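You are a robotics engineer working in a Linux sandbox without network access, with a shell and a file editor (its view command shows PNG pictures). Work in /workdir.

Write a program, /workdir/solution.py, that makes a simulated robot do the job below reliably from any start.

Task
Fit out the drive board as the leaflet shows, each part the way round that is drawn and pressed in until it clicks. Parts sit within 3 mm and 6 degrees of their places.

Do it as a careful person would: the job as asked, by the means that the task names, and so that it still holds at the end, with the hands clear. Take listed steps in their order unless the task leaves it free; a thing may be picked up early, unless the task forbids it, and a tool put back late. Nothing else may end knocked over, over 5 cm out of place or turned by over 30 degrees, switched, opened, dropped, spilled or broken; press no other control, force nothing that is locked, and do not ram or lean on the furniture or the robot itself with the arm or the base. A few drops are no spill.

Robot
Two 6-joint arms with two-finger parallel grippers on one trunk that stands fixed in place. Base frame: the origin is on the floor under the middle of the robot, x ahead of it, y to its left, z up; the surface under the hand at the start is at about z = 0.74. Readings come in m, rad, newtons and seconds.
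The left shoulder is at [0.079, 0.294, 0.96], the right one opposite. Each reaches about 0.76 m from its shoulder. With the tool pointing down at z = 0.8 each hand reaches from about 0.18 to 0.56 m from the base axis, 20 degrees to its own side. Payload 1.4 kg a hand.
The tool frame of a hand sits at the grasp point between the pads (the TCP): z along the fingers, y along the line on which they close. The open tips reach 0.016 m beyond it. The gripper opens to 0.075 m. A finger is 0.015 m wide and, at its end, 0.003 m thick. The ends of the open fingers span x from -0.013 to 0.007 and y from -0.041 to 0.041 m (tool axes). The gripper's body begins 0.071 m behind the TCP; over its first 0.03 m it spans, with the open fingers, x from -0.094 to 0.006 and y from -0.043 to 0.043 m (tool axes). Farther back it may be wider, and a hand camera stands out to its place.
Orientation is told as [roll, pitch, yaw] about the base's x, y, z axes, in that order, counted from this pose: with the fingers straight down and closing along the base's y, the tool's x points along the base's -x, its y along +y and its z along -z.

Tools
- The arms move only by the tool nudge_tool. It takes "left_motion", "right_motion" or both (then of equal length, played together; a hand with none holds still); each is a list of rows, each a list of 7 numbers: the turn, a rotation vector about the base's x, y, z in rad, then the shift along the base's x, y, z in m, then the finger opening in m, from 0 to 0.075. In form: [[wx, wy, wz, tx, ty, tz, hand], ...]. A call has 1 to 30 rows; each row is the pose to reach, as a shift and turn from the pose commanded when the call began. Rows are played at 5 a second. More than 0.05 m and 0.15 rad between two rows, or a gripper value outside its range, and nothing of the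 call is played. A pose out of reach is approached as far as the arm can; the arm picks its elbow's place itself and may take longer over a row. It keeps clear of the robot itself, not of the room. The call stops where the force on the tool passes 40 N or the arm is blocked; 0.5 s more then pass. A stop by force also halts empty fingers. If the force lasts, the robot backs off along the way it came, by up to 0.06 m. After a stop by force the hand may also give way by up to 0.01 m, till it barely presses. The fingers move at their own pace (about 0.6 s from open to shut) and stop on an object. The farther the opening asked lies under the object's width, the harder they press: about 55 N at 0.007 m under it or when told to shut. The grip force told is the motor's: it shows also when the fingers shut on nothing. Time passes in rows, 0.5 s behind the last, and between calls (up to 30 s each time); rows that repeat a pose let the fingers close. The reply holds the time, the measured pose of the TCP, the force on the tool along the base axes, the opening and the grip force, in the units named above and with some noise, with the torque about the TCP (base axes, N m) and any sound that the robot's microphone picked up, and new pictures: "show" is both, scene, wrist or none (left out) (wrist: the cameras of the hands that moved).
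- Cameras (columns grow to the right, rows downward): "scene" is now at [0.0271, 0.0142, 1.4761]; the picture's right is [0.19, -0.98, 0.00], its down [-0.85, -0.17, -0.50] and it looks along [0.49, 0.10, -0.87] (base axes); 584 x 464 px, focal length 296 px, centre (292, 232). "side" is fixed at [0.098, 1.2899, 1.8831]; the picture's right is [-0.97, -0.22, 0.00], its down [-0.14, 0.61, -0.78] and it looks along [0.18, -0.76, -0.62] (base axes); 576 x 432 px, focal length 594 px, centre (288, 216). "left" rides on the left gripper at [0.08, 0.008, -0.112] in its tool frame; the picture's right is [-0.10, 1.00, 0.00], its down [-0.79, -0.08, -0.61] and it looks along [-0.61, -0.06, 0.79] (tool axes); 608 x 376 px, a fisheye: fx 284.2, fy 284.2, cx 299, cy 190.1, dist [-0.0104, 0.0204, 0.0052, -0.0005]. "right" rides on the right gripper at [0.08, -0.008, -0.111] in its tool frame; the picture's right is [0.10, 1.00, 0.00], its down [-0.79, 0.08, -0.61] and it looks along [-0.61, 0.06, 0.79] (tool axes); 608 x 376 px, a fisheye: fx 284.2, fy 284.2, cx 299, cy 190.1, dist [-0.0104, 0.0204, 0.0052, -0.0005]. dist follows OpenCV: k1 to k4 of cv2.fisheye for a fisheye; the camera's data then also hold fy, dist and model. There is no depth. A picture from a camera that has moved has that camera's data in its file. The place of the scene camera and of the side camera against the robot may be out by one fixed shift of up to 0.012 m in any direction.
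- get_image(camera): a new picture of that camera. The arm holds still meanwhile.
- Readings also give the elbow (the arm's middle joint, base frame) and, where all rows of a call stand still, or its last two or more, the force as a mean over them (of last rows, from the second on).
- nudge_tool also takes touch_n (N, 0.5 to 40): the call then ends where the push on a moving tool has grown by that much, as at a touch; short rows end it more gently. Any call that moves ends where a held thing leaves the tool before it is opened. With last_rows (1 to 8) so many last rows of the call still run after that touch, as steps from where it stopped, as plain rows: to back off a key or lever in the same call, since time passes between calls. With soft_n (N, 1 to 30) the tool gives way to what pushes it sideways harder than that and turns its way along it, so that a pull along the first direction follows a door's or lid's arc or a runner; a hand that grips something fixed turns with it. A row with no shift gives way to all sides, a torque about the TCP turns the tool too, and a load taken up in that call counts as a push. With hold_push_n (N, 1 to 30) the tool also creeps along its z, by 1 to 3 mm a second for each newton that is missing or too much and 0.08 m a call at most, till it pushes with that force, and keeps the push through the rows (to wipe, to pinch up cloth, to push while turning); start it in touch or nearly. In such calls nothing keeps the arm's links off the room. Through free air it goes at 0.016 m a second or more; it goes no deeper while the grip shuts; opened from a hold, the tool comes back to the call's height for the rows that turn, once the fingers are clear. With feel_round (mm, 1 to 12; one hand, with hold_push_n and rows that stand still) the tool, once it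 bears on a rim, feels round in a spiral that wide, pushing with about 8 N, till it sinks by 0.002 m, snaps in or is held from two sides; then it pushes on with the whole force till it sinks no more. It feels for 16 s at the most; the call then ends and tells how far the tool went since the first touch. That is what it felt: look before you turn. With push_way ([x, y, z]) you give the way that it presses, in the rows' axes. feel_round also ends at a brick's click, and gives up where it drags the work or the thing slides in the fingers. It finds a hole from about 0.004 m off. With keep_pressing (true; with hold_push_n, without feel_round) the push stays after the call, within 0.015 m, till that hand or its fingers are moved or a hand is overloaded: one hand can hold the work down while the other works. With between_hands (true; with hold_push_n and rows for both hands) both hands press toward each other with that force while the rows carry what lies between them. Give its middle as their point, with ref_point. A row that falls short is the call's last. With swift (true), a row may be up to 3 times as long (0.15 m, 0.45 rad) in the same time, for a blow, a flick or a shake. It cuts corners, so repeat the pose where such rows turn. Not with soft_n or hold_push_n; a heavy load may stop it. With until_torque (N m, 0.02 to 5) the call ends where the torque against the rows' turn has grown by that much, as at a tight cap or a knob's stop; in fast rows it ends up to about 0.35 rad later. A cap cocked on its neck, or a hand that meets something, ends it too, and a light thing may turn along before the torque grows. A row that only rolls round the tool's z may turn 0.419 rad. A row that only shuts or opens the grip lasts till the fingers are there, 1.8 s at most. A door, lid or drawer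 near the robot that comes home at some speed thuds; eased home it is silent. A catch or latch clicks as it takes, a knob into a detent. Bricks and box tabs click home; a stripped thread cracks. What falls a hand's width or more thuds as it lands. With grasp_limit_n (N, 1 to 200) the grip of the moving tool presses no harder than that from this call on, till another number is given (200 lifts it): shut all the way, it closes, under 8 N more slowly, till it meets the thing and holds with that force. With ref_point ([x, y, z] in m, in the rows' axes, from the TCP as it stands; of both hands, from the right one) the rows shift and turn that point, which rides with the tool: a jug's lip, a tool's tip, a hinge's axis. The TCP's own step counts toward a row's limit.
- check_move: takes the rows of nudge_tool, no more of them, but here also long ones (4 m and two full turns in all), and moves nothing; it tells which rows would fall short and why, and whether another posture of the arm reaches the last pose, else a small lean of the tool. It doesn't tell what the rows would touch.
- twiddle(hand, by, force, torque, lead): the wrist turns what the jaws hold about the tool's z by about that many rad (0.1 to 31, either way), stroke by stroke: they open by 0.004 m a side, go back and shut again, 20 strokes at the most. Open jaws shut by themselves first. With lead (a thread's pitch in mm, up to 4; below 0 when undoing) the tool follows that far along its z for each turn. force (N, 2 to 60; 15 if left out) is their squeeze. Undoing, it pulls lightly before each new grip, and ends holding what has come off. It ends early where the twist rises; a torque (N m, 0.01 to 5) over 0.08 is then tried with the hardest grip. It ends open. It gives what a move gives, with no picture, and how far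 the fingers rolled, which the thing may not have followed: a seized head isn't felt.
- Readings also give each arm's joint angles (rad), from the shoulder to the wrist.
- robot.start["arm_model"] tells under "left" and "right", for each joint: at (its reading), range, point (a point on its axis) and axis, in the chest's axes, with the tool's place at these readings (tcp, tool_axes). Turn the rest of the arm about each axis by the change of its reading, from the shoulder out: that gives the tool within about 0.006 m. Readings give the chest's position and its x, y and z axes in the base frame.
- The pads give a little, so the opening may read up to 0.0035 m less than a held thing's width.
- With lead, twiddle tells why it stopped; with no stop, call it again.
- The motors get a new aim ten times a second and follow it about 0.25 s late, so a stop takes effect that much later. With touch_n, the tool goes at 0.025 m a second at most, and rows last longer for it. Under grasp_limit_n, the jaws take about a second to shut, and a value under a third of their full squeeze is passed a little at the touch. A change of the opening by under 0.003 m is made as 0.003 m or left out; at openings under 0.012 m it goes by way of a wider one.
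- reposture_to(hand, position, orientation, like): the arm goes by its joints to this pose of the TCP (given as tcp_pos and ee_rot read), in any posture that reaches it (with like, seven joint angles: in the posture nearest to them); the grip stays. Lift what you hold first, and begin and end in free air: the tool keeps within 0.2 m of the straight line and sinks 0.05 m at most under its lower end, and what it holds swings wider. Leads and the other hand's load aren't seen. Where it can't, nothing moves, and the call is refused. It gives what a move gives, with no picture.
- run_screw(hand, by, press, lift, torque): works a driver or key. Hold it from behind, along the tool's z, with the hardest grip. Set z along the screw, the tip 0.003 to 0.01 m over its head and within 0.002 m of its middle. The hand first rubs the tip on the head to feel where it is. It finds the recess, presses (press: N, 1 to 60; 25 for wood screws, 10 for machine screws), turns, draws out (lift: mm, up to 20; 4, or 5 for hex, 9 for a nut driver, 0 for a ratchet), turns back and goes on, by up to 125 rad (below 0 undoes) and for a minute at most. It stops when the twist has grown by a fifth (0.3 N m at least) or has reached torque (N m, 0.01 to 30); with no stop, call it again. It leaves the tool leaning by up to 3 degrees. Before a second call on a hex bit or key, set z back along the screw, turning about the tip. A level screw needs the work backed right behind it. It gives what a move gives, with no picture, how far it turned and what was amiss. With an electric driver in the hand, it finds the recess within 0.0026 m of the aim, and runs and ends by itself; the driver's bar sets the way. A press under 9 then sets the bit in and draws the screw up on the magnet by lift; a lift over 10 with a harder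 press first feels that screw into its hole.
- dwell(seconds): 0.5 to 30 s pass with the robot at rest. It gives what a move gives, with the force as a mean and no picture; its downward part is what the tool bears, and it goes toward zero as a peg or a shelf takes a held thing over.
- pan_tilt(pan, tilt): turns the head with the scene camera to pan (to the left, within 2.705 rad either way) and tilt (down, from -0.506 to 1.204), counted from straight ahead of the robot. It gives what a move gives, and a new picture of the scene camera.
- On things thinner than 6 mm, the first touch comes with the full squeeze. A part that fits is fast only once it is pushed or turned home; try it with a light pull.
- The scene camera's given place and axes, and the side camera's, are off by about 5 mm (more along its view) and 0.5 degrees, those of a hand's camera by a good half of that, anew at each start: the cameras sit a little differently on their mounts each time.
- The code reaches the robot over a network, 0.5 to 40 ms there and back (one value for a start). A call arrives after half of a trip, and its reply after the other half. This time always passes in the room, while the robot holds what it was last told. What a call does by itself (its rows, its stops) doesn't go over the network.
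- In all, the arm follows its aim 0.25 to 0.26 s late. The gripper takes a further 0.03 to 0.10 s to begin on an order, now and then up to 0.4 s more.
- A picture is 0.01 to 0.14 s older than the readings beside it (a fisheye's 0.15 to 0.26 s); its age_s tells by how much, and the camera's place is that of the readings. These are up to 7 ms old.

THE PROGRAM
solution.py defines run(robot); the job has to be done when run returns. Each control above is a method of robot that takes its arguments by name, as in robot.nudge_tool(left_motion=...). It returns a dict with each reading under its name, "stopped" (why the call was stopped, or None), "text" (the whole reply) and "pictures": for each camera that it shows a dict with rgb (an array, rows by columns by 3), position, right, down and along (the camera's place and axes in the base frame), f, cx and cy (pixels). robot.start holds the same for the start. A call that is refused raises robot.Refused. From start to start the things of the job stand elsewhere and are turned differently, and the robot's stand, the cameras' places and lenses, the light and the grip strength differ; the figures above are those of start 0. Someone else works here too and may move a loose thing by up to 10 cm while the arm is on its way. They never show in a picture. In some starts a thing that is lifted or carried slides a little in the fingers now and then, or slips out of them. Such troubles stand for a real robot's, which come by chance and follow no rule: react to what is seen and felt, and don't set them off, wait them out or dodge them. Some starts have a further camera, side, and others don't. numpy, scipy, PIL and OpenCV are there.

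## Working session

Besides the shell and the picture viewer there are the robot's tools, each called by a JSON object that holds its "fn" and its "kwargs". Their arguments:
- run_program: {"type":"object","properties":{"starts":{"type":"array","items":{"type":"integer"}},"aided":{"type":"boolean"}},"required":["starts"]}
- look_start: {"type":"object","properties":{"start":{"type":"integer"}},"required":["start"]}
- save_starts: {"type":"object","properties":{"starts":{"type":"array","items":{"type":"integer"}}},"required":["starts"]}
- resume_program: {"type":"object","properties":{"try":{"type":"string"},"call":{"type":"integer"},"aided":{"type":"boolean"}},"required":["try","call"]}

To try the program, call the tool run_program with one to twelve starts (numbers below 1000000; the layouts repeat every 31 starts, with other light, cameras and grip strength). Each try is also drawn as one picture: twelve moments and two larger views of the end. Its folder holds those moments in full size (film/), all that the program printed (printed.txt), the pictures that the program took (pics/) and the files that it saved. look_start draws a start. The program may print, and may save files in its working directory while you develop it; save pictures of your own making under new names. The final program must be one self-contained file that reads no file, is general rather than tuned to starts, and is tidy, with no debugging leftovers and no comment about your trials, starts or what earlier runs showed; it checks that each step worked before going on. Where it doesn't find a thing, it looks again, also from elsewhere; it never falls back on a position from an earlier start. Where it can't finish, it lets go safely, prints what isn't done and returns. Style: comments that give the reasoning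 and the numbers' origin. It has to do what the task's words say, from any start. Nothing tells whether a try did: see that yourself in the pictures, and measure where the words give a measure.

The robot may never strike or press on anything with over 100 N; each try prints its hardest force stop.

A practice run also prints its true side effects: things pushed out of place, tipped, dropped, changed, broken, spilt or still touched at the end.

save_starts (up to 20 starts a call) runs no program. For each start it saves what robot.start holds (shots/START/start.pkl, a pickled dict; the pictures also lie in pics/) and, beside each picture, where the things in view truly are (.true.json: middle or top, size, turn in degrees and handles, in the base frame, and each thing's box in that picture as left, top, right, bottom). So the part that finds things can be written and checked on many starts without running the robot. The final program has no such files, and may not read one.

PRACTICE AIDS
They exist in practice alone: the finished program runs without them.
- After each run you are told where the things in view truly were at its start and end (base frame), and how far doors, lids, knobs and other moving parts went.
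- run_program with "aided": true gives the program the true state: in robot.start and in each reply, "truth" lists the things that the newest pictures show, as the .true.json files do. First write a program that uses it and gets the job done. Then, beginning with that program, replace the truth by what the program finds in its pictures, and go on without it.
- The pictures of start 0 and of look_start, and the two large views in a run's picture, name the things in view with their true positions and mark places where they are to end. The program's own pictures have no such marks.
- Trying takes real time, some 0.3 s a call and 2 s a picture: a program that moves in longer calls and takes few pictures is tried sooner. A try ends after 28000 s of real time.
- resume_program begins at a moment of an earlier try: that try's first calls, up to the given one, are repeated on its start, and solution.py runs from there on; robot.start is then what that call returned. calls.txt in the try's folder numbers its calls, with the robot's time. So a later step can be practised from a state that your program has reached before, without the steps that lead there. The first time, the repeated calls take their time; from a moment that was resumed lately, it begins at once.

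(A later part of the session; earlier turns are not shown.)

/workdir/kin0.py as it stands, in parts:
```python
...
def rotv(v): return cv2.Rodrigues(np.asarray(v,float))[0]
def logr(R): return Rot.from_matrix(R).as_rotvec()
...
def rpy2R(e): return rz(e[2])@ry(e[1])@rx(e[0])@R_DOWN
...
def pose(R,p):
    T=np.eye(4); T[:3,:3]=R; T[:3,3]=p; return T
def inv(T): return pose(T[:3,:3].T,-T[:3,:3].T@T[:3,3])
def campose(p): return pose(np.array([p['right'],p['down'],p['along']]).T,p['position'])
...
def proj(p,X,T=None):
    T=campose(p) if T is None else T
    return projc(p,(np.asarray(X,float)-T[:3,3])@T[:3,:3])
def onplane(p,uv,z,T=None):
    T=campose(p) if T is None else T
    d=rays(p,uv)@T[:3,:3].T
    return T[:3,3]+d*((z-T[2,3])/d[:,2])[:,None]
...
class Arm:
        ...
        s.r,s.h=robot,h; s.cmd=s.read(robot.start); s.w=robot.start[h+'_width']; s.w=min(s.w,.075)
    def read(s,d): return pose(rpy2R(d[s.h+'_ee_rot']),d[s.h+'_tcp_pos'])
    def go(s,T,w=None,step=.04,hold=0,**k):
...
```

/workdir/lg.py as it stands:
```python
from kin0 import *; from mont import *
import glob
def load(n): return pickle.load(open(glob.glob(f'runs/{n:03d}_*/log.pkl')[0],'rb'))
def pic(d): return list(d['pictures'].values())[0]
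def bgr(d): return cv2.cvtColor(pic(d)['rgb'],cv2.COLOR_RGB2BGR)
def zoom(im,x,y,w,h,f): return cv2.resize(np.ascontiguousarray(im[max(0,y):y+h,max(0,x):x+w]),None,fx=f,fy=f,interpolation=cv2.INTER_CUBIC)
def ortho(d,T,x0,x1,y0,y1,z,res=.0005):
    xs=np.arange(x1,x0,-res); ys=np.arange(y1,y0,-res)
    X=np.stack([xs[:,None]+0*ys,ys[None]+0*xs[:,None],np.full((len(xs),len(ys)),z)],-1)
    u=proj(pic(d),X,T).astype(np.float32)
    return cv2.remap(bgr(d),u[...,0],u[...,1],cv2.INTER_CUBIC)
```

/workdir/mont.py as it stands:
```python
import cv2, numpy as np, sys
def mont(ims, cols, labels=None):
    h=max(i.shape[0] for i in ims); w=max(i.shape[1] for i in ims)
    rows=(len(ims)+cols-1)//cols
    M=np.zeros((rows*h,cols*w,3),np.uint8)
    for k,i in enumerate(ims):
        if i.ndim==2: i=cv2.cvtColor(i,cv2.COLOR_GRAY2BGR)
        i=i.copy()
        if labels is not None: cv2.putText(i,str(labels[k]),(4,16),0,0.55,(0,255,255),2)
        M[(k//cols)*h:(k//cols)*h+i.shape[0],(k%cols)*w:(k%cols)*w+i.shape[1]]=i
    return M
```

View /workdir/v/a.png

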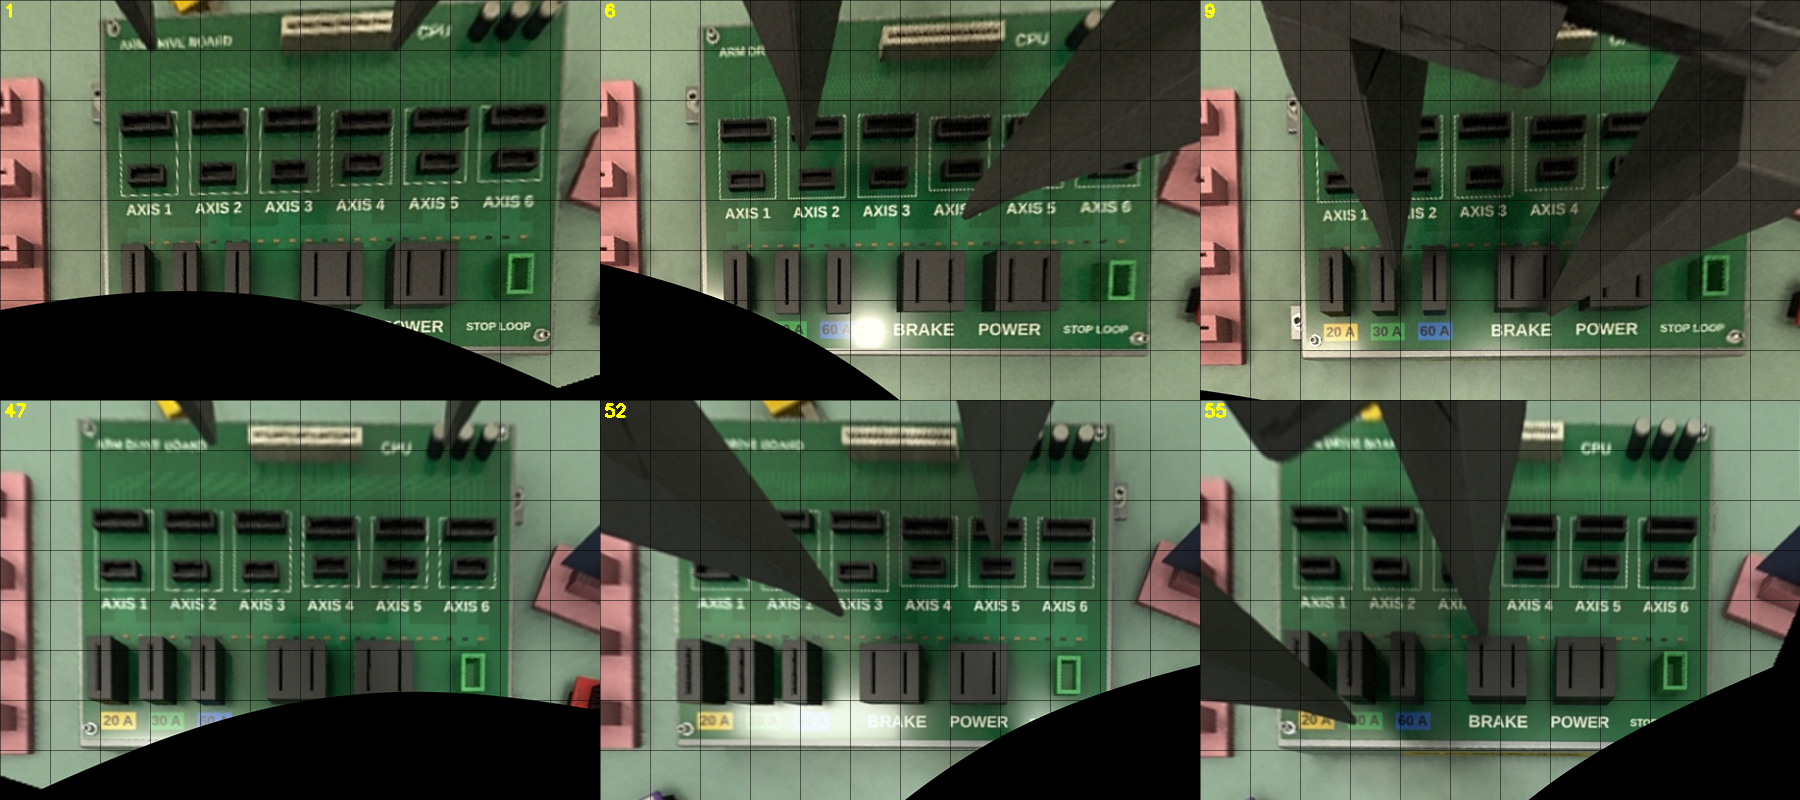

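```bash
cd /workdir; cat > sfm.py <<'E'
from lg import *
from scipy.optimize import least_squares
log=load(6)
V=[i for i,(t,d) in enumerate(log) if t=='board']
Z=.765
def px(c,r): return np.array([.57-r*.0006,.19-c*.0006])
ref=[(47,px(124,204)),(47,px(193,205)),(47,px(262,205)),(47,px(330,205)),(47,px(398,206)),(47,px(467,207)),(47,px(396,48)),(1,px(205,41)),(47,px(125,43)),(9,px(141,332)),(9,px(187,332)),(9,px(234,331)),(9,px(321,330)),(9,px(406,329)),(6,px(495,329))]
T={i:campose(pic(log[i][1])) for i in V}
T0=dict(T)
for i in V:
    if log[i][1]['hand']=='right': T[i]=pose(np.eye(3),[0,-.012,0])@T[i]
refuv=[proj(pic(log[i][1]),np.r_[p,Z]) for i,p in ref]
P=np.array([onplane(pic(log[i][1]),u,Z,T[i])[0,:2] for (i,_),u in zip(ref,refuv)])
res=.0003
def patch(i,c,hx,hy):
    im=ortho(log[i][1],T[i],c[0]-hx-res/2,c[0]+hx,c[1]-hy-res/2,c[1]+hy,Z,res)
    return im[...,2].astype(np.float32)+.3*im[...,1]
for it,S in enumerate([.009,.006,.003,.0015,.0015]):
    obs=[]
    for k,(ri,_) in enumerate(ref):
        c=onplane(pic(log[ri][1]),refuv[k],Z,T[ri])[0,:2]
        tp=patch(ri,c,.0051,.0141)
        for i in V:
            im=patch(i,P[k],.0051+S,.0141+S)
            if (im==0).mean()>.05: continue
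            r=cv2.matchTemplate(im,tp,cv2.TM_CCOEFF_NORMED); _,m,_,(a,b)=cv2.minMaxLoc(r)
            if m<.72 or not(0<a<r.shape[1]-1 and 0<b<r.shape[0]-1): continue
            da=.5*(r[b,a-1]-r[b,a+1])/(r[b,a-1]+r[b,a+1]-2*m); db=.5*(r[b-1,a]-r[b+1,a])/(r[b-1,a]+r[b+1,a]-2*m)
            X=np.r_[P[k]+S-np.array([b+db,a+da])*res,Z]
            obs.append((i,k,proj(pic(log[i][1]),X,T[i])))
    def unpack(x): return {i:T[i]@pose(rotv(x[6*n:6*n+3]),x[6*n+3:6*n+6]) for n,i in enumerate(V)},P+x[6*len(V):].reshape(-1,2)
    by={i:[o for o in obs if o[0]==i] for i in V}
    def f(x):
        TT,PP=unpack(x); r=[]
        for i in V:
            if by[i]: r.append((proj(pic(log[i][1]),np.c_[PP[[o[1] for o in by[i]]],np.full(len(by[i]),Z)],TT[i])-[o[2] for o in by[i]]).ravel()/.3)
            r.append((TT[i][:3,3]-T0[i][:3,3])/.02); r.append(logr(TT[i][:3,:3]@T0[i][:3,:3].T)/.06)
        return np.concatenate(r)
    s=least_squares(f,np.zeros(6*len(V)+2*len(P)),loss='soft_l1',x_scale=1e-3,max_nfev=25)
    T,P=unpack(s.x); print(it,len(obs),np.median(np.abs(s.fun))*.3)
print({i:len(by[i]) for i in V})
pickle.dump((T,P,obs),open('sfm.pkl','wb'))
np.set_printoptions(precision=1,suppress=True)
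for i in V:
    if len(by[i])>=7:
        d=log[i][1]; Tt=pose(rpy2R(d[d['hand']+'_ee_rot']),d[d['hand']+'_tcp_pos']); E=inv(T0[i])@Tt
        print(i,d['hand'],len(by[i]),'cam',(T[i][:3,3]-T0[i][:3,3])*1e3,'tcp',((T[i]@E)[:3,3]-Tt[:3,3])*1e3,np.degrees(logr(T[i][:3,:3]@T0[i][:3,:3].T)))
print(P*1000)
E
time python3 sfm.py
```

```text
Traceback (most recent call last):
  File "/workdir/sfm.py", line 26, in <module>
    r=cv2.matchTemplate(im,tp,cv2.TM_CCOEFF_NORMED); _,m,_,(a,b)=cv2.minMaxLoc(r)
cv2.error: OpenCV(4.12.0) /io/opencv/modules/imgproc/src/templmatch.cpp:1168: error: (-215:Assertion failed) (depth == CV_8U || depth == CV_32F) && type == _templ.type() && _img.dims() <= 2 in function 'matchTemplate'


real	0m0.872s
user	0m0.850s
sys	0m0.178s
```

```bash
cd /workdir; sed -i 's/return im\[...,2\].astype(np.float32)+.3\*im\[...,1\]/return (im[...,2]+.3*im[...,1]).astype(np.float32)/' sfm.py; export OMP_NUM_THREADS=1 OPENBLAS_NUM_THREADS=1; time python3 sfm.py
```

```text
0 177 0.0697815928248815
1 233 0.028068361205143333
2 243 0.025354109169846196
3 245 0.025641036993675898
4 245 0.025840767833848588
{0: 10, 1: 9, 2: 7, 3: 7, 4: 3, 5: 13, 6: 11, 7: 10, 8: 9, 9: 9, 10: 12, 11: 0, 12: 1, 13: 8, 14: 6, 15: 9, 16: 0, 17: 5, 18: 5, 46: 7, 47: 10, 48: 9, 49: 9, 50: 6, 51: 11, 52: 8, 53: 11, 54: 7, 55: 8, 56: 0, 57: 0, 58: 0, 59: 1, 60: 5, 61: 6, 62: 7, 63: 6}
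0 left 10 cam [ 2.  2. -2.] tcp [-1.5  5.6 -8.2] [ 2.5  2.3 -0.1]
1 left 9 cam [ 4.5  3.6 -3.9] tcp [ 1.1  7.4 -8.5] [2.4 2.3 0.1]
2 left 7 cam [ 3.7  2.9 -4. ] tcp [ 0.1  5.7 -9.8] [1.9 2.8 0.2]
3 left 7 cam [ 3.7  3.  -6. ] tcp [  1.    5.3 -11.6] [ 2.4  2.5 -0.1]
5 left 13 cam [ 5.4  1.7 -1.4] tcp [ 0.4  5.8 -5. ] [2.  2.6 0.1]
6 left 11 cam [ 4.   2.2 -1.7] tcp [-0.1  6.8 -5.8] [ 2.4  2.1 -0.1]
7 left 10 cam [ 2.6  3.5 -3.9] tcp [-1.1  8.1 -9.7] [ 2.8  2.1 -0.1]
8 left 9 cam [ 6.4  0.4 -0.3] tcp [ 1.2  5.  -2.2] [ 2.   2.3 -0.2]
9 left 9 cam [ 4.7  0.9 -1.5] tcp [ 0.5  6.1 -4. ] [ 2.5  1.9 -0.2]
10 left 12 cam [ 3.7  2.9 -2.5] tcp [ 0.1  8.3 -6.8] [ 2.8  1.8 -0.2]
13 left 8 cam [ 1.9  5.8 -4.3] tcp [-1.2  8.8 -8.7] [2.4 2.7 0.2]
15 left 9 cam [ 4.1  3.8 -2.8] tcp [-0.7  8.2 -5.4] [ 2.2  2.4 -0.1]
46 right 7 cam [-5.9 -3.9 -0.2] tcp [-7.3 -3.7 -1.7] [-0.4  0.7  0.5]
47 right 10 cam [-4.3 -2.3 -1.1] tcp [-5.4 -2.5 -2.5] [-0.4  0.7  0.2]
48 right 9 cam [-4.6 -3.3 -1.8] tcp [-5.6 -3.1 -3.4] [-0.3  0.8  0.2]
49 right 9 cam [-5.5 -1.7 -2.8] tcp [-6.4 -1.1 -4.6] [-0.5  0.8  0.5]
51 right 11 cam [-3.8 -2.5  0.3] tcp [-4.9 -2.6 -0.5] [-0.2  0.6  0.1]
52 right 8 cam [-4.8 -3.2 -1.7] tcp [-6.3 -3.6 -2.7] [-0.4  0.7  0.3]
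53 right 11 cam [-2.4 -1.6  0.3] tcp [-2.9 -1.4  0.1] [0.1 0.2 0.1]
54 right 7 cam [-3.4 -1.3 -0. ] tcp [-4.2 -1.3 -0.4] [-0.1  0.3  0.2]
55 right 8 cam [-4.8 -3.1 -1.2] tcp [-6.3 -3.7 -2.3] [-0.5  0.6  0.3]
62 right 7 cam [-2.7  2.2  0. ] tcp [-3.6  2.7 -1. ] [0.  0.8 0.3]
[[438.6 110.1]
 [438.3  69.6]
 [438.7  28.9]
 [439.  -11.2]
 [438.7 -51.5]
 [438.3 -92.6]
 [530.9 -49.8]
 [531.3  76.6]
 [532.1 109. ]
 [370.2 113.5]
 [369.9  85.7]
 [370.1  57.7]
 [370.1   6.9]
 [370.2 -41.4]
 [370.3 -89.1]]
real	1m50.745s
user	1m50.324s
sys	0m1.252s
```

```bash
cd /workdir; cat > sweep.py <<'E'
from lg import *
log=load(6); T,P,obs=pickle.load(open('sfm.pkl','rb'))
V=[i for i in T if sum(o[0]==i for o in obs)>=7]
fm=np.min([cv2.GaussianBlur(bgr(log[i][1]).max(2),(0,0),2) for i in V],0)
fm=np.percentile([bgr(log[i][1]).max(2) for i in range(82)],75,axis=0)<85
fm=cv2.dilate(fm.astype(np.uint8),np.ones((9,9)))
def stack(x0,x1,y0,y1,z,res):
    S=[]
    for i in V:
        d={'pictures':{'a':dict(pic(log[i][1]))}}; p=pic(d); p['rgb']=np.maximum(p['rgb'],1)*(1-fm)[...,None]
        o=ortho(d,T[i],x0,x1,y0,y1,z,res).astype(np.float32); o[cv2.dilate((o.max(2)<1).astype(np.uint8),np.ones((7,7)))>0]=np.nan; S.append(o)
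    return np.array(S)
if __name__=='__main__':
    import warnings; warnings.simplefilter('ignore')
    o=np.nanmedian(stack(.345,.56,-.14,.16,.765,.0002),0); o=(255*(np.nan_to_num(o)/255).clip(0,1)**.7).astype(np.uint8)
    for k in range(0,1500,100): o[:8,k]=255; cv2.putText(o,str(160-k//5),(k+2,20),0,.45,(0,0,255))
    for k in range(0,1075,50): o[k,:8]=255; cv2.putText(o,str(560-k//5),(10,k+4),0,.45,(0,0,255))
    cv2.imwrite('v/a.png',o)
    for n,(x,y,a,b) in dict(drv=(.468,.03,.022,.018),fuse=(.398,.085,.02,.01),relay=(.398,-.04,.02,.02),jump=(.398,-.092,.014,.01),cpu=(.53,.01,.008,.036),cap=(.528,-.09,.008,.02),rim=(.356,.0,.004,.03)).items():
        e=[]
        for z in np.arange(.757,.79,.001):
            S=stack(x-a,x+a,y-b,y+b,z,.0004).mean(3); m=np.nanmedian(S,0); e.append(np.nanmean(np.hypot(*np.gradient(m))**2))
        print(n,np.round(e).astype(int))
E
python3 sweep.py
```

```text
drv [14 14 16 18 21 25 34 46 62 47 31 27 20 19 19 18 17 16 15 12 11 10  9  9
  8  8  8  8  7  7  7  7  7  7]
fuse [22 22 21 21 21 21 25 29 30 32 33 31 33 35 34 30 31 27 28 31 40 51 51 40
 34 30 27 23 19 21 21 20 22 26]
relay [ 7  7  7  7  7  6  7  8  8  8  8  9  8  8  7  8  8  8  9 14 21 19 13  8
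  6  4  4  4  3  3  3  3  3  3]
jump [ 4  5  5  6  8 10 13 13 15 18 22 27 32 36 41 51 66 77 80 72 56 43 36 30
 28 26 20 17 16 16 24 22 21 21]
cpu [  2   2   3   6  12  21  27  31  36  33  39  46  63  95 116 148 176 196
 187 144 124  83  57  44  29  24  22  19  12   6   4   4   2   2]
cap [ 4  5  5  6  7  7  8  9 11 13 16 22 31 39 46 54 61 66 67 68 63 57 53 48
 39 24 13  6  5  3  2  2  1  1]
rim [148 172 196 214 228 224 216 204 186 154 133 118 104  95  86  78  74  70
  66  58  50  43  38  35  35  34  36  34  31  32  34  34  36  39]
```

View /workdir/v/a.png

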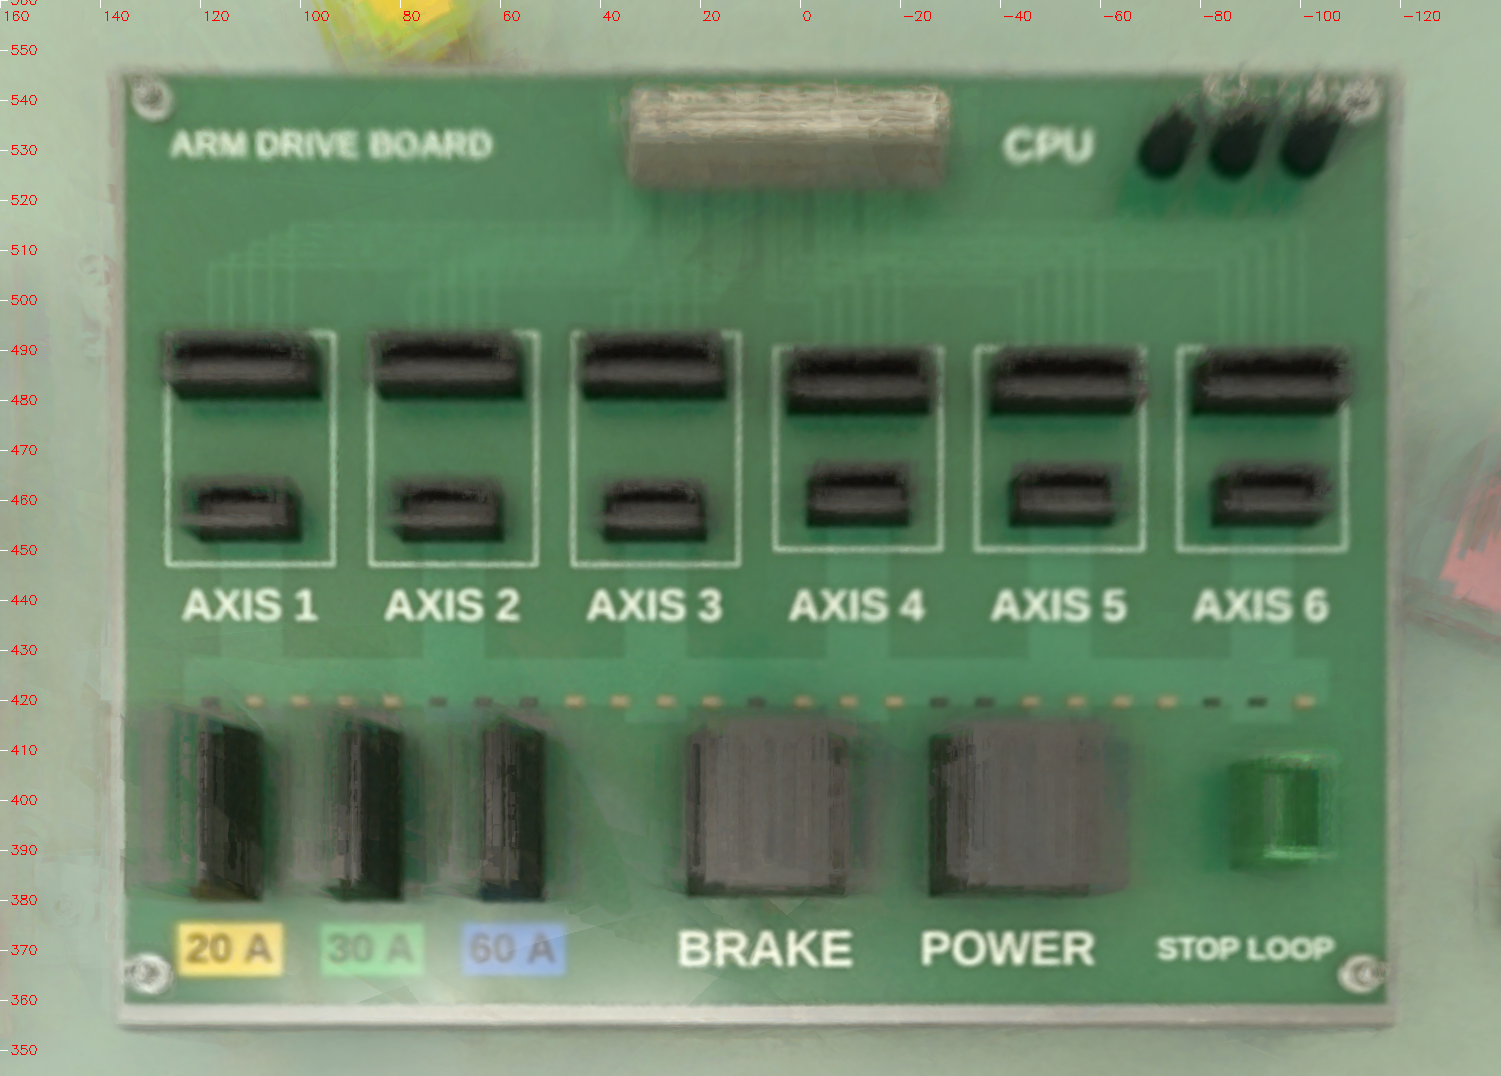

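```bash
mkdir -p /workdir/src; cd /workdir; cat > src/a_geometry.py <<'E'
import itertools

import cv2
import numpy as np
from scipy.optimize import least_squares
from scipy.spatial import ConvexHull
from scipy.spatial.transform import Rotation

MM = 0.001
DEG = np.pi / 180
EX, EY, EZ = np.eye(3)

# ---------------------------------------------------------------- geometry


def turn(vector):
    return cv2.Rodrigues(np.asarray(vector, float))[0]


def turn_vector(R):
    return Rotation.from_matrix(R[:3, :3]).as_rotvec()


def pose(R=None, p=(0, 0, 0)):
    T = np.eye(4)
    if R is not None:
        T[:3, :3] = R
    T[:3, 3] = p
    return T


def inverse(T):
    return pose(T[:3, :3].T, -T[:3, :3].T @ T[:3, 3])


def carry(T, points):
    return np.asarray(points, float) @ T[:3, :3].T + T[:3, 3]


def shifted(T, by):
    return pose(T[:3, :3], T[:3, 3] + by)


def twisted(T, twist):
    """T turned by twist[:3] about its own origin and shifted by twist[3:], both in the outer frame."""
    return pose(turn(twist[:3]) @ T[:3, :3], T[:3, 3] + twist[3:])


def twist_between(A, B):
    return np.r_[turn_vector(B[:3, :3] @ A[:3, :3].T), B[:3, 3] - A[:3, 3]]


def gap(A, B):
    """Distance (m) and angle (rad) between two poses."""
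    twist = twist_between(A, B)
    return np.linalg.norm(twist[3:]), np.linalg.norm(twist[:3])


def unit(v):
    return v / (np.linalg.norm(v, axis=-1, keepdims=True) + 1e-12)


E
cat > src/b_shapes.py <<'E'
# ---------------------------------------------------------------- shapes made of convex solids

# Typical colours (RGB) of upward faces under a light that shows the bench mat as MAT.
COLOURS = dict(
    mat=(128, 158, 132), pcb=(40, 105, 55), black=(30, 30, 28), grey=(68, 64, 62), steel=(165, 162, 150),
    white=(215, 210, 190), red=(170, 48, 42), purple=(88, 50, 135), yellow=(220, 180, 40), green=(45, 155, 60),
    blue=(55, 105, 200), orange=(225, 95, 35), gold=(170, 130, 45), navy=(25, 40, 75), pink=(205, 125, 130),
    socket=(40, 125, 50), finger=(48, 47, 44), wire=(120, 25, 20))
MATERIALS = list(COLOURS)
PALETTE = np.array(list(COLOURS.values()), float)


class Solid:
    """The convex hull of some points (mm), with its face planes and its sharp edges (m)."""

    def __init__(self, points, material, edges=True):
        self.points = np.asarray(points, float) * MM
        self.material = MATERIALS.index(material)
        equations = ConvexHull(self.points).equations
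        self.planes = equations[np.unique(equations.round(5) + 0.0, axis=0, return_index=True)[1]]
        self.centre = self.points.mean(0)
        self.radius = np.linalg.norm(self.points - self.centre, axis=1).max()
        on = np.abs(self.points @ self.planes[:, :3].T + self.planes[:, 3]) < 1e-7
        pairs = itertools.combinations(range(len(self.points)), 2)
        self.edges = [(i, j) for i, j in pairs if edges and (on[i] & on[j]).sum() >= 2]


def box(xs, ys, zs, material, edges=True):
    """A box from its ranges in mm; a single number stands for that width about zero."""
    spans = [(-s / 2, s / 2) if np.isscalar(s) else s for s in (xs, ys, zs)]
    return Solid(list(itertools.product(*spans)), material, edges)


def about(middle, width):
    return middle - width / 2, middle + width / 2


class Shape:
    """A rigid set of solids, with points spread along their edges for fitting to pictures."""

    def __init__(self, solids, spacing=1.5):
        self.solids = solids
        self.corners = np.vstack([s.points for s in solids])
        self.centres = np.array([s.centre for s in solids])
        self.radii = np.array([s.radius for s in solids])
        rows = [np.zeros((0, 7))]
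        for k, s in enumerate(solids):
            for i, j in s.edges:
                a, b = s.points[i], s.points[j]
                n = int(min(np.linalg.norm(b - a) / (spacing * MM), 60))
                f = (np.arange(n)[:, None] + 1) / (n + 1)
                rows.append(np.c_[a + f * (b - a), np.tile(unit(b - a), (n, 1)), np.full(n, k)])
        rows = np.vstack(rows)
        self.edge_points, self.edge_ways, self.edge_solid = rows[:, :3], rows[:, 3:6], rows[:, 6].astype(int)


def cast(scene, origin, rays):
    """First hits of unit rays on a list of (shape, pose): depth, thing, solid, material and face normal."""
    n = len(rays)
    depth, normal = np.full(n, np.inf), np.zeros((n, 3))
    thing, solid, material = np.full((3, n), -1)
    for number, (shape, T) in enumerate(scene):
        o, d = (origin - T[:3, 3]) @ T[:3, :3], rays @ T[:3, :3]
        to = shape.centres - o
        reach = np.sqrt(np.maximum((to ** 2).sum(1) - shape.radii ** 2, 0))
        near = to @ d.T >= np.where(reach > 0, reach, -np.inf)[:, None]
        for k in np.flatnonzero(near.any(1)):
            s, idx = shape.solids[k], np.flatnonzero(near[k])
            rate = s.planes[:, :3] @ d[idx].T + 1e-15
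            t = -(s.planes[:, :3] @ o + s.planes[:, 3])[:, None] / rate
            enter = np.where(rate < 0, t, -np.inf)
            first = enter.max(0)
            hit = (first < np.where(rate > 0, t, np.inf).min(0)) & (first > 0) & (first < depth[idx])
            idx = idx[hit]
            depth[idx], thing[idx], solid[idx], material[idx] = first[hit], number, k, s.material
            normal[idx] = s.planes[enter[:, hit].argmax(0), :3] @ T[:3, :3].T
    return depth, thing, solid, material, normal


E
cat > src/d_vision.py <<'E'
# ---------------------------------------------------------------- pictures and fitting


def tone(rgb):
    """Log colour as (lightness, red-green, blue-green). Lightness counts less, since shade changes it."""
    c = np.log(np.maximum(rgb, 0) + 14.0)
    return np.stack([0.2 * c.sum(-1), c[..., 0] - c[..., 1], c[..., 2] - c[..., 1]], -1)


class View:
    """One picture with its lens and the camera's pose in the world."""

    def __init__(self, picture, T=None, gain=(1, 1, 1)):
        self.raw = np.asarray(picture["rgb"], np.float32)
        self.rgb = self.raw * np.float32(gain)
        self.f = np.array([picture["f"], picture.get("fy", picture["f"])])
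        self.c = np.array([picture["cx"], picture["cy"]]) - 0.5
        self.k = picture.get("dist")
        self.told = pose(np.c_[picture["right"], picture["down"], picture["along"]], picture["position"])
        self.told[:3, :3] = Rotation.from_matrix(self.told[:3, :3]).as_matrix()
        self.T = self.told if T is None else T
        self.hand = []  # the gripper's own shapes, in the camera's frame

    def bend(self, angle):
        a, k = angle ** 2, self.k
        return angle * (1 + a * (k[0] + a * (k[1] + a * (k[2] + a * k[3]))))

    def pixels(self, points):
        """Pixels of points that are given in the camera's frame."""
        if self.k is None:
            return self.c + self.f * points[..., :2] / np.maximum(points[..., 2:], 1e-6)
        r = np.hypot(points[..., :1], points[..., 1:2]) + 1e-12
        return self.c + self.f * points[..., :2] / r * self.bend(np.arctan2(r, points[..., 2:]))

    def project(self, points):
        return self.pixels((np.asarray(points, float) - self.T[:3, 3]) @ self.T[:3, :3])

    def rays(self, uv):
        xy = (np.reshape(uv, (-1, 2)) - self.c) / self.f
        if self.k is None:
            return unit(np.c_[xy, np.ones(len(xy))]) @ self.T[:3, :3].T
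        r = np.linalg.norm(xy, axis=1, keepdims=True) + 1e-12
        table = np.linspace(0, 1.5, 600)
        angle = np.interp(r, self.bend(table), table)
        return np.c_[xy / r * np.sin(angle), np.cos(angle)] @ self.T[:3, :3].T

    def on_plane(self, uv, z):
        d = self.rays(uv)
        return self.T[:3, 3] + d * ((z - self.T[2, 3]) / np.minimum(d[:, 2:], -1e-3))

    def shows(self, uv, margin=3):
        """Whether pixels lie in the picture and, for a fisheye, in its lit circle (1.03 focal lengths)."""
        size = np.array(self.rgb.shape[1::-1])
        inside = ((uv > margin) & (uv < size - 1 - margin)).all(-1)
        return inside if self.k is None else inside & (np.linalg.norm(uv - self.c, axis=-1) < 1.03 * self.f[0] - margin)

    def sample(self, uv, image=None):
        flat = np.float32(uv).reshape(-1, 2)
        count = len(flat)
        flat = np.vstack([flat, np.zeros((256 - count % 256, 2), np.float32)]).reshape(-1, 256, 2)
        out = cv2.remap(self.rgb if image is None else image, flat, None, cv2.INTER_CUBIC)
        return out.reshape(flat.shape[0] * 256, -1)[:count].reshape(*np.shape(uv)[:-1], -1)

    def with_hand(self, scene):
        return list(scene) + [(shape, self.T @ T) for shape, T in self.hand]


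def painted(material, normal):
    """Expected colour of faces: light comes from above, so upright faces show about 0.6 of a top's brightness."""
    return PALETTE[material] * (0.62 + 0.38 * np.clip(normal[..., 2:], -0.3, 1))


class Edges:
    """Where a shape's visible edges may lie in a picture: a few candidates on the normal of each edge point."""

    def __init__(self, view, shape, T, others, reach):
        self.view = view
        points, ways = carry(T, shape.edge_points), shape.edge_ways @ T[:3, :3].T
        uv = view.project(points)
        along = view.project(points + 0.2 * MM * ways) - uv
        keep = np.flatnonzero(view.shows(uv, 4) & (np.linalg.norm(along, axis=1) > 0.03))
        uv, across = uv[keep], unit(along[keep])[:, ::-1] * [1, -1]
        # Rays to both sides tell what an edge parts. Edges with another within 1.6 px blur into it and are left out.
        probes = uv[:, None] + across[:, None] * np.array([-1.6, -0.15, 0.15, 1.6])[:, None]
        hits = cast(view.with_hand([(shape, T)] + list(others)), view.T[:3, 3], view.rays(probes))
        depth, thing, solid, material, normal = (h.reshape(len(keep), 4, *h.shape[1:]) for h in hits)
        alike = (material[:, 1:] == material[:, :-1]) & (np.abs(np.diff(normal, axis=1)).sum(-1) < 0.3)
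        distance = np.linalg.norm(points[keep] - view.T[:3, 3], axis=1)[:, None]
        own = (thing == 0) & (solid == shape.edge_solid[keep, None]) & (np.abs(depth - distance) < 0.012 * distance)
        hidden = (depth[:, 1:3] < 0.988 * distance).any(1)
        good = alike[:, 0] & alike[:, 2] & ~alike[:, 1] & own[:, 1:3].any(1) & ~hidden
        self.index = keep[good]
        self.points, self.uv, self.across = shape.edge_points[self.index], uv[good], across[good]
        material, normal = material[good, 1:3], normal[good, 1:3]
        self.crease = material[:, 0] == material[:, 1]
        self.offset, self.worth = self.search(material, tone(painted(material, normal)), reach)

    def search(self, material, expected, reach, most=3):
        if not len(self.uv):
            return np.zeros((2, 0, most))
        s = np.arange(-reach - 2, reach + 2.1, 0.5)
        line = self.uv[:, None] + self.across[:, None] * s[:, None]
        side = self.across[:, None, ::-1] * [0.8, -0.8]
        profile = self.view.sample(np.stack([line - side, line, line + side])).mean(0)
        step = np.linalg.norm(profile[:, 5:-3] - profile[:, 3:-5], axis=-1)
        low = np.linalg.norm(profile[:, 4:-4] - profile[:, 2:-6], axis=-1)
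        high = np.linalg.norm(profile[:, 6:-2] - profile[:, 4:-4], axis=-1)
        peak = (step >= low) & (step > high)
        offset = s[4:-4] + 0.25 * (low - high) / np.minimum(low + high - 2 * step, -1e-6) * peak
        # An edge counts by its contrast and by how much more each side looks like its own face than the other side does.
        sides = tone(np.stack([profile[:, 1:-7], profile[:, 7:-1]]))
        miss = np.linalg.norm(sides[:, None] - expected.transpose(1, 0, 2)[None, :, :, None], axis=-1)
        known = (material >= 0).T[:, :, None]
        better = (known[0] * (miss[1, 0] - miss[0, 0]) + known[1] * (miss[0, 1] - miss[1, 1])) / known.sum(0)
        worst = np.maximum(known[0] * miss[0, 0], known[1] * miss[1, 1])
        order = np.where(self.crease[:, None], 0.4, 1 / (1 + np.exp(-np.clip(better / 0.05, -20, 20))))
        worth = peak * step ** 2 / (step ** 2 + 14 ** 2) * order / (1 + (worst / 0.6) ** 4)
        best = np.argsort(-worth / (1 + (offset / (reach + 1)) ** 2), axis=1)[:, :most]
        return np.take_along_axis(offset, best, 1), np.take_along_axis(worth, best, 1)

    def travel(self, T):
        """How far (px) the edge points have moved along their normals with the shape at pose T."""
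        return ((self.view.project(carry(T, self.points)) - self.uv) * self.across).sum(1)

    def match(self, T, spread):
        """For each edge point the way (px) to its likeliest candidate, and that candidate's weight."""
        miss = self.offset - self.travel(T)[:, None]
        weight = self.worth / (1 + (miss / spread) ** 2) ** 2
        best = weight.argmax(1)[:, None]
        return np.take_along_axis(miss, best, 1)[:, 0], np.take_along_axis(weight, best, 1)[:, 0]


class Fit:
    """A fitted pose, the share of visible edge points that found their edge, their number, and the pose's information."""

    def __init__(self, T, share, count, information):
        self.T, self.share, self.count, self.information = T, share, count, information


def stiffness(turns, shifts, R=np.eye(3)):
    """Information matrix of a pose that is known to these deviations (degrees, mm) along the axes of R."""
    frame = np.kron(np.eye(2), R[:3, :3])
    deviation = np.r_[np.broadcast_to(turns, 3) * DEG, np.broadcast_to(shifts, 3) * MM]
    return frame @ np.diag(deviation ** -2.0) @ frame.T


def fit_edges(views, shape, T, prior, others=(), reaches=(6, 3), anchor=None):
    """Move a shape till its edges lie on those in the pictures; the prior holds it toward the anchor."""
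    anchor = T if anchor is None else anchor
    for reach in reaches:
        found = [Edges(view, shape, T, others, reach) for view in views]
        slopes = [np.stack([e.travel(twisted(T, 1e-4 * d)) for d in np.eye(6)], 1) / 1e-4 for e in found]
        J = np.vstack(slopes)
        for spread in np.geomspace(reach, 0.7, 8):
            miss, weight = np.hstack([e.match(T, spread) for e in found])
            # Neighbouring points share their errors, so each is taken as good to about a pixel only.
            information = J.T @ (J * weight[:, None])
            step = np.linalg.solve(information + prior, J.T @ (weight * miss) + prior @ twist_between(T, anchor))
            T = twisted(T, step)
    weight = np.hstack([e.match(T, 1.0)[1] for e in found])
    sharp = ~np.hstack([e.crease for e in found])
    return Fit(T, weight[sharp].sum() / max(sharp.sum(), 8), int(sharp.sum()), information)


E
cat > dev.py <<'E'
import os
os.environ['OMP_NUM_THREADS']=os.environ['OPENBLAS_NUM_THREADS']='1'
import glob,pickle,time,sys
for _f in sorted(glob.glob('/workdir/src/*.py')): exec(compile(open(_f).read(),_f,'exec'))
from mont import mont
np.set_printoptions(precision=2,suppress=True,linewidth=200)
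def load(n,name='log.pkl'): return pickle.load(open(glob.glob(f'/workdir/runs/{n:03d}_*/{name}')[0],'rb'))
def pic(d): return list(d['pictures'].values())[0]
def overlay(view,items,others=(),f=3,box=None,pad=14,gamma=.75):
    im=(255*(np.clip(view.rgb,0,255)/255)**gamma).astype(np.uint8)[...,::-1]
    Es=[Edges(view,s,T,others,2) for s,T in items]
    if box is None:
        uv=np.vstack([view.project(carry(T,s.corners)) for s,T in items]); box=(*(uv.min(0)-pad),*(uv.max(0)+pad))
    x0,y0,x1,y1=[int(v) for v in np.clip(box,0,[im.shape[1]-8,im.shape[0]-8,im.shape[1],im.shape[0]])]
    x1=max(x1,x0+8); y1=max(y1,y0+8)
    if f>20: f=f/max(x1-x0,y1-y0)
    im=cv2.resize(np.ascontiguousarray(im[y0:y1,x0:x1]),None,fx=f,fy=f,interpolation=cv2.INTER_CUBIC)
    for E,(s,T) in zip(Es,items):
        if not len(E.uv): continue
        w=E.match(T,1.)[1]
        for u,a in zip(E.uv,w):
            q=((u-[x0,y0]+.5)*f-.5)
            cv2.circle(im,(int(q[0]*8),int(q[1]*8)),8,(255,255,0) if a>.3 else (255,0,255),-1,cv2.LINE_AA,3)
    return im
E
cat > fitboard.py <<'E'
from dev import *
P0=dict(bx=92,by=125,dx=18,ra=14.2,pa=11.2,sx=8.5,sl=28.5,ss=20,sh=5,fx=-54,fl=33,fw=11.5,fh=12.5,f1=104,f3=48,r1=-2,r2=-50,rl=32,rw=31,rh=12,jy=-100,jx=-54,jl=22,jw=14,jh=10,jil=17,jiw=9,cx=74,cy=0,cl=62,cw=9,ch=9.5,lx=-81,ll=10.5,lw=21,rim=3,rimz=3,fsl=28,fsw=1.5,rsy=7,rsl=26,dy=0,ro=0,po=0,csl=57,csw=2.5)
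def board(p):
    g=type('P',(),p); S=[box(2*g.bx,2*g.by,(-1.6,0),'pcb'),box(2*(g.bx+g.rim),2*(g.by+g.rim),(-22,-g.rimz),'steel')]
    for k,y in enumerate((100,60,20,-20,-60,-100)):
        a,o=(g.ra,g.ro) if k<3 else (g.pa,g.po)
        S+=[box(about(g.dx+a,g.sx),about(y+g.dy,g.sl),(0,g.sh),'black'),box(about(g.dx-a,g.sx),about(y+g.dy+o,g.ss),(0,g.sh),'black')]
    for y,c in zip((g.f1,(g.f1+g.f3)/2,g.f3),('yellow','green','blue')):
        S+=[box(about(g.fx,g.fl),about(y,g.fw),(0,g.fh),'grey'),box(about(g.lx,g.ll),about(y,g.lw),(-1,.05),c)]
    for y in (g.r1,g.r2): S+=[box(about(g.fx,g.rl),about(y,g.rw),(0,g.rh),'grey')]
    S+=[box(about(g.jx,g.jl),about(g.jy,g.jw),(0,g.jh),'socket'),box(about(g.jx,g.jil),about(g.jy,g.jiw),(1,g.jh+.05),'black')]
    S+=[box(about(g.cx,g.cw),about(g.cy,g.cl),(0,g.ch),'white')]
    return S
def refine(make,p,views,Ts,free,prior,others=lambda i:(),reach=3,shared=False,spacing=2,sig=3):
    """one joint Gauss-Newton round on dims + poses"""
    S=make(p); sh=Shape(S,spacing)
    Es=[Edges(v,sh,T,others(i),reach) for i,(v,T) in enumerate(zip(views,Ts))]
    D=[]
    for k in free:
        q=dict(p); q[k]+=.01; S2=make(q); rows=[]
        for s,s2 in zip(S,S2):
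            for i,j in s.edges:
                n=int(min(np.linalg.norm(s.points[j]-s.points[i])/(spacing*MM),60)); f=(np.arange(n)[:,None]+1)/(n+1)
                rows.append(s2.points[i]+f*(s2.points[j]-s2.points[i]))
        D.append(np.vstack(rows)-sh.edge_points)
    nf=len(free); x=np.zeros(nf+6*len(Ts)); Js=[]
    for i,(E,T) in enumerate(zip(Es,Ts)):
        Jp=np.stack([((E.view.project(carry(T,E.points+d[E.index]))-E.uv)*E.across).sum(1)/.01 for d in D],1)
        Jt=np.stack([E.travel(twisted(T,1e-5*d)) for d in np.eye(6)],1)/1e-5
        Js.append((np.hstack([Jp,Jt]),np.r_[np.arange(nf),nf+6*i+np.arange(6)]))
    for sp in np.geomspace(reach,.6,8):
        H=np.zeros((len(x),len(x))); H[:nf,:nf]=np.eye(nf)/sig**2
        for i in range(len(Ts)): H[nf+6*i:nf+6*i+6,nf+6*i:nf+6*i+6]=prior
        b=np.zeros(len(x)); ws=[]
        for E,(J,ix) in zip(Es,Js):
            m=E.offset-(J@x[ix])[:,None]; w=E.worth/(1+(m/sp)**2)**2; k=w.argmax(1); r=np.arange(len(k)); w=w[r,k]; ws.append(w.mean())
            H[np.ix_(ix,ix)]+=J.T@(J*w[:,None]); b[ix]+=J.T@(w*E.offset[r,k])
        x=np.linalg.solve(H,b)
    p=dict(p); sd=np.sqrt(np.diag(np.linalg.inv(H))[:nf])
    for k,v in zip(free,x): p[k]+=v
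    return p,[twisted(T,x[nf+6*i:nf+6*i+6]) for i,T in enumerate(Ts)],np.mean(ws),dict(zip(free,sd))
if __name__=='__main__':
    log=load(6); T,P,obs=pickle.load(open('sfm.pkl','rb'))
    V=[i for i in T if sum(o[0]==i for o in obs)>=6]
    views=[]
    for i in V:
        C=T[i].copy(); C[:3,3]=(C[:3,3]-[.4522,.0091,.765])/1.012; views.append(View(pic(log[i][1]),C))
    p=dict(P0); Ts=[np.eye(4)]*len(V)
    free=[k for k in p if k not in('dx','dy','fsl','fsw','rsy','rsl','csl','csw')]
    for reach in (3,3,2,2):
        p,Ts,w,sd=refine(board,p,views,Ts,free,stiffness(1,1),reach=reach); print(w)
    print({k:(round(float(p[k]),2),round(float(sd[k]),2)) for k in free})
    sh=Shape(board(p),2)
    cv2.imwrite('v/a.png',mont([overlay(views[k],[(sh,Ts[k])],f=900) for k in (4,10,13,17)],2))
    pickle.dump((p,{i:inverse(t)@v.T for i,t,v in zip(V,Ts,views)}),open('board.pkl','wb'))
E
time python3 fitboard.py
```

```text
0.27045138214514197
0.2761563438028127
0.2764525751306805
0.277723597063798
{'bx': (91.92, 0.07), 'by': (124.98, 0.07), 'ra': (13.98, 0.02), 'pa': (10.98, 0.02), 'sx': (9.33, 0.04), 'sl': (28.35, 0.09), 'ss': (20.38, 0.07), 'sh': (5.3, 0.04), 'fx': (-54.97, 0.05), 'fl': (33.77, 0.09), 'fw': (12.85, 0.07), 'fh': (13.73, 0.08), 'f1': (104.04, 0.08), 'f3': (48.04, 0.08), 'r1': (-1.96, 0.08), 'r2': (-50.01, 0.08), 'rl': (31.75, 0.07), 'rw': (31.85, 0.08), 'rh': (12.62, 0.1), 'jy': (-100.06, 0.21), 'jx': (-54.98, 0.16), 'jl': (20.77, 0.37), 'jw': (12.71, 0.99), 'jh': (9.64, 0.34), 'jil': (20.95, 0.37), 'jiw': (13.06, 0.38), 'cx': (74.15, 0.09), 'cy': (-3.37, 0.28), 'cl': (57.25, 0.54), 'cw': (9.14, 0.11), 'ch': (9.5, 0.09), 'lx': (-81.06, 0.08), 'll': (10.19, 0.09), 'lw': (20.35, 0.14), 'rim': (3.73, 0.04), 'rimz': (2.59, 0.13), 'ro': (0.03, 0.06), 'po': (-0.07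, 0.07)}
real	0m7.917s
user	0m7.336s
sys	0m0.475s
```

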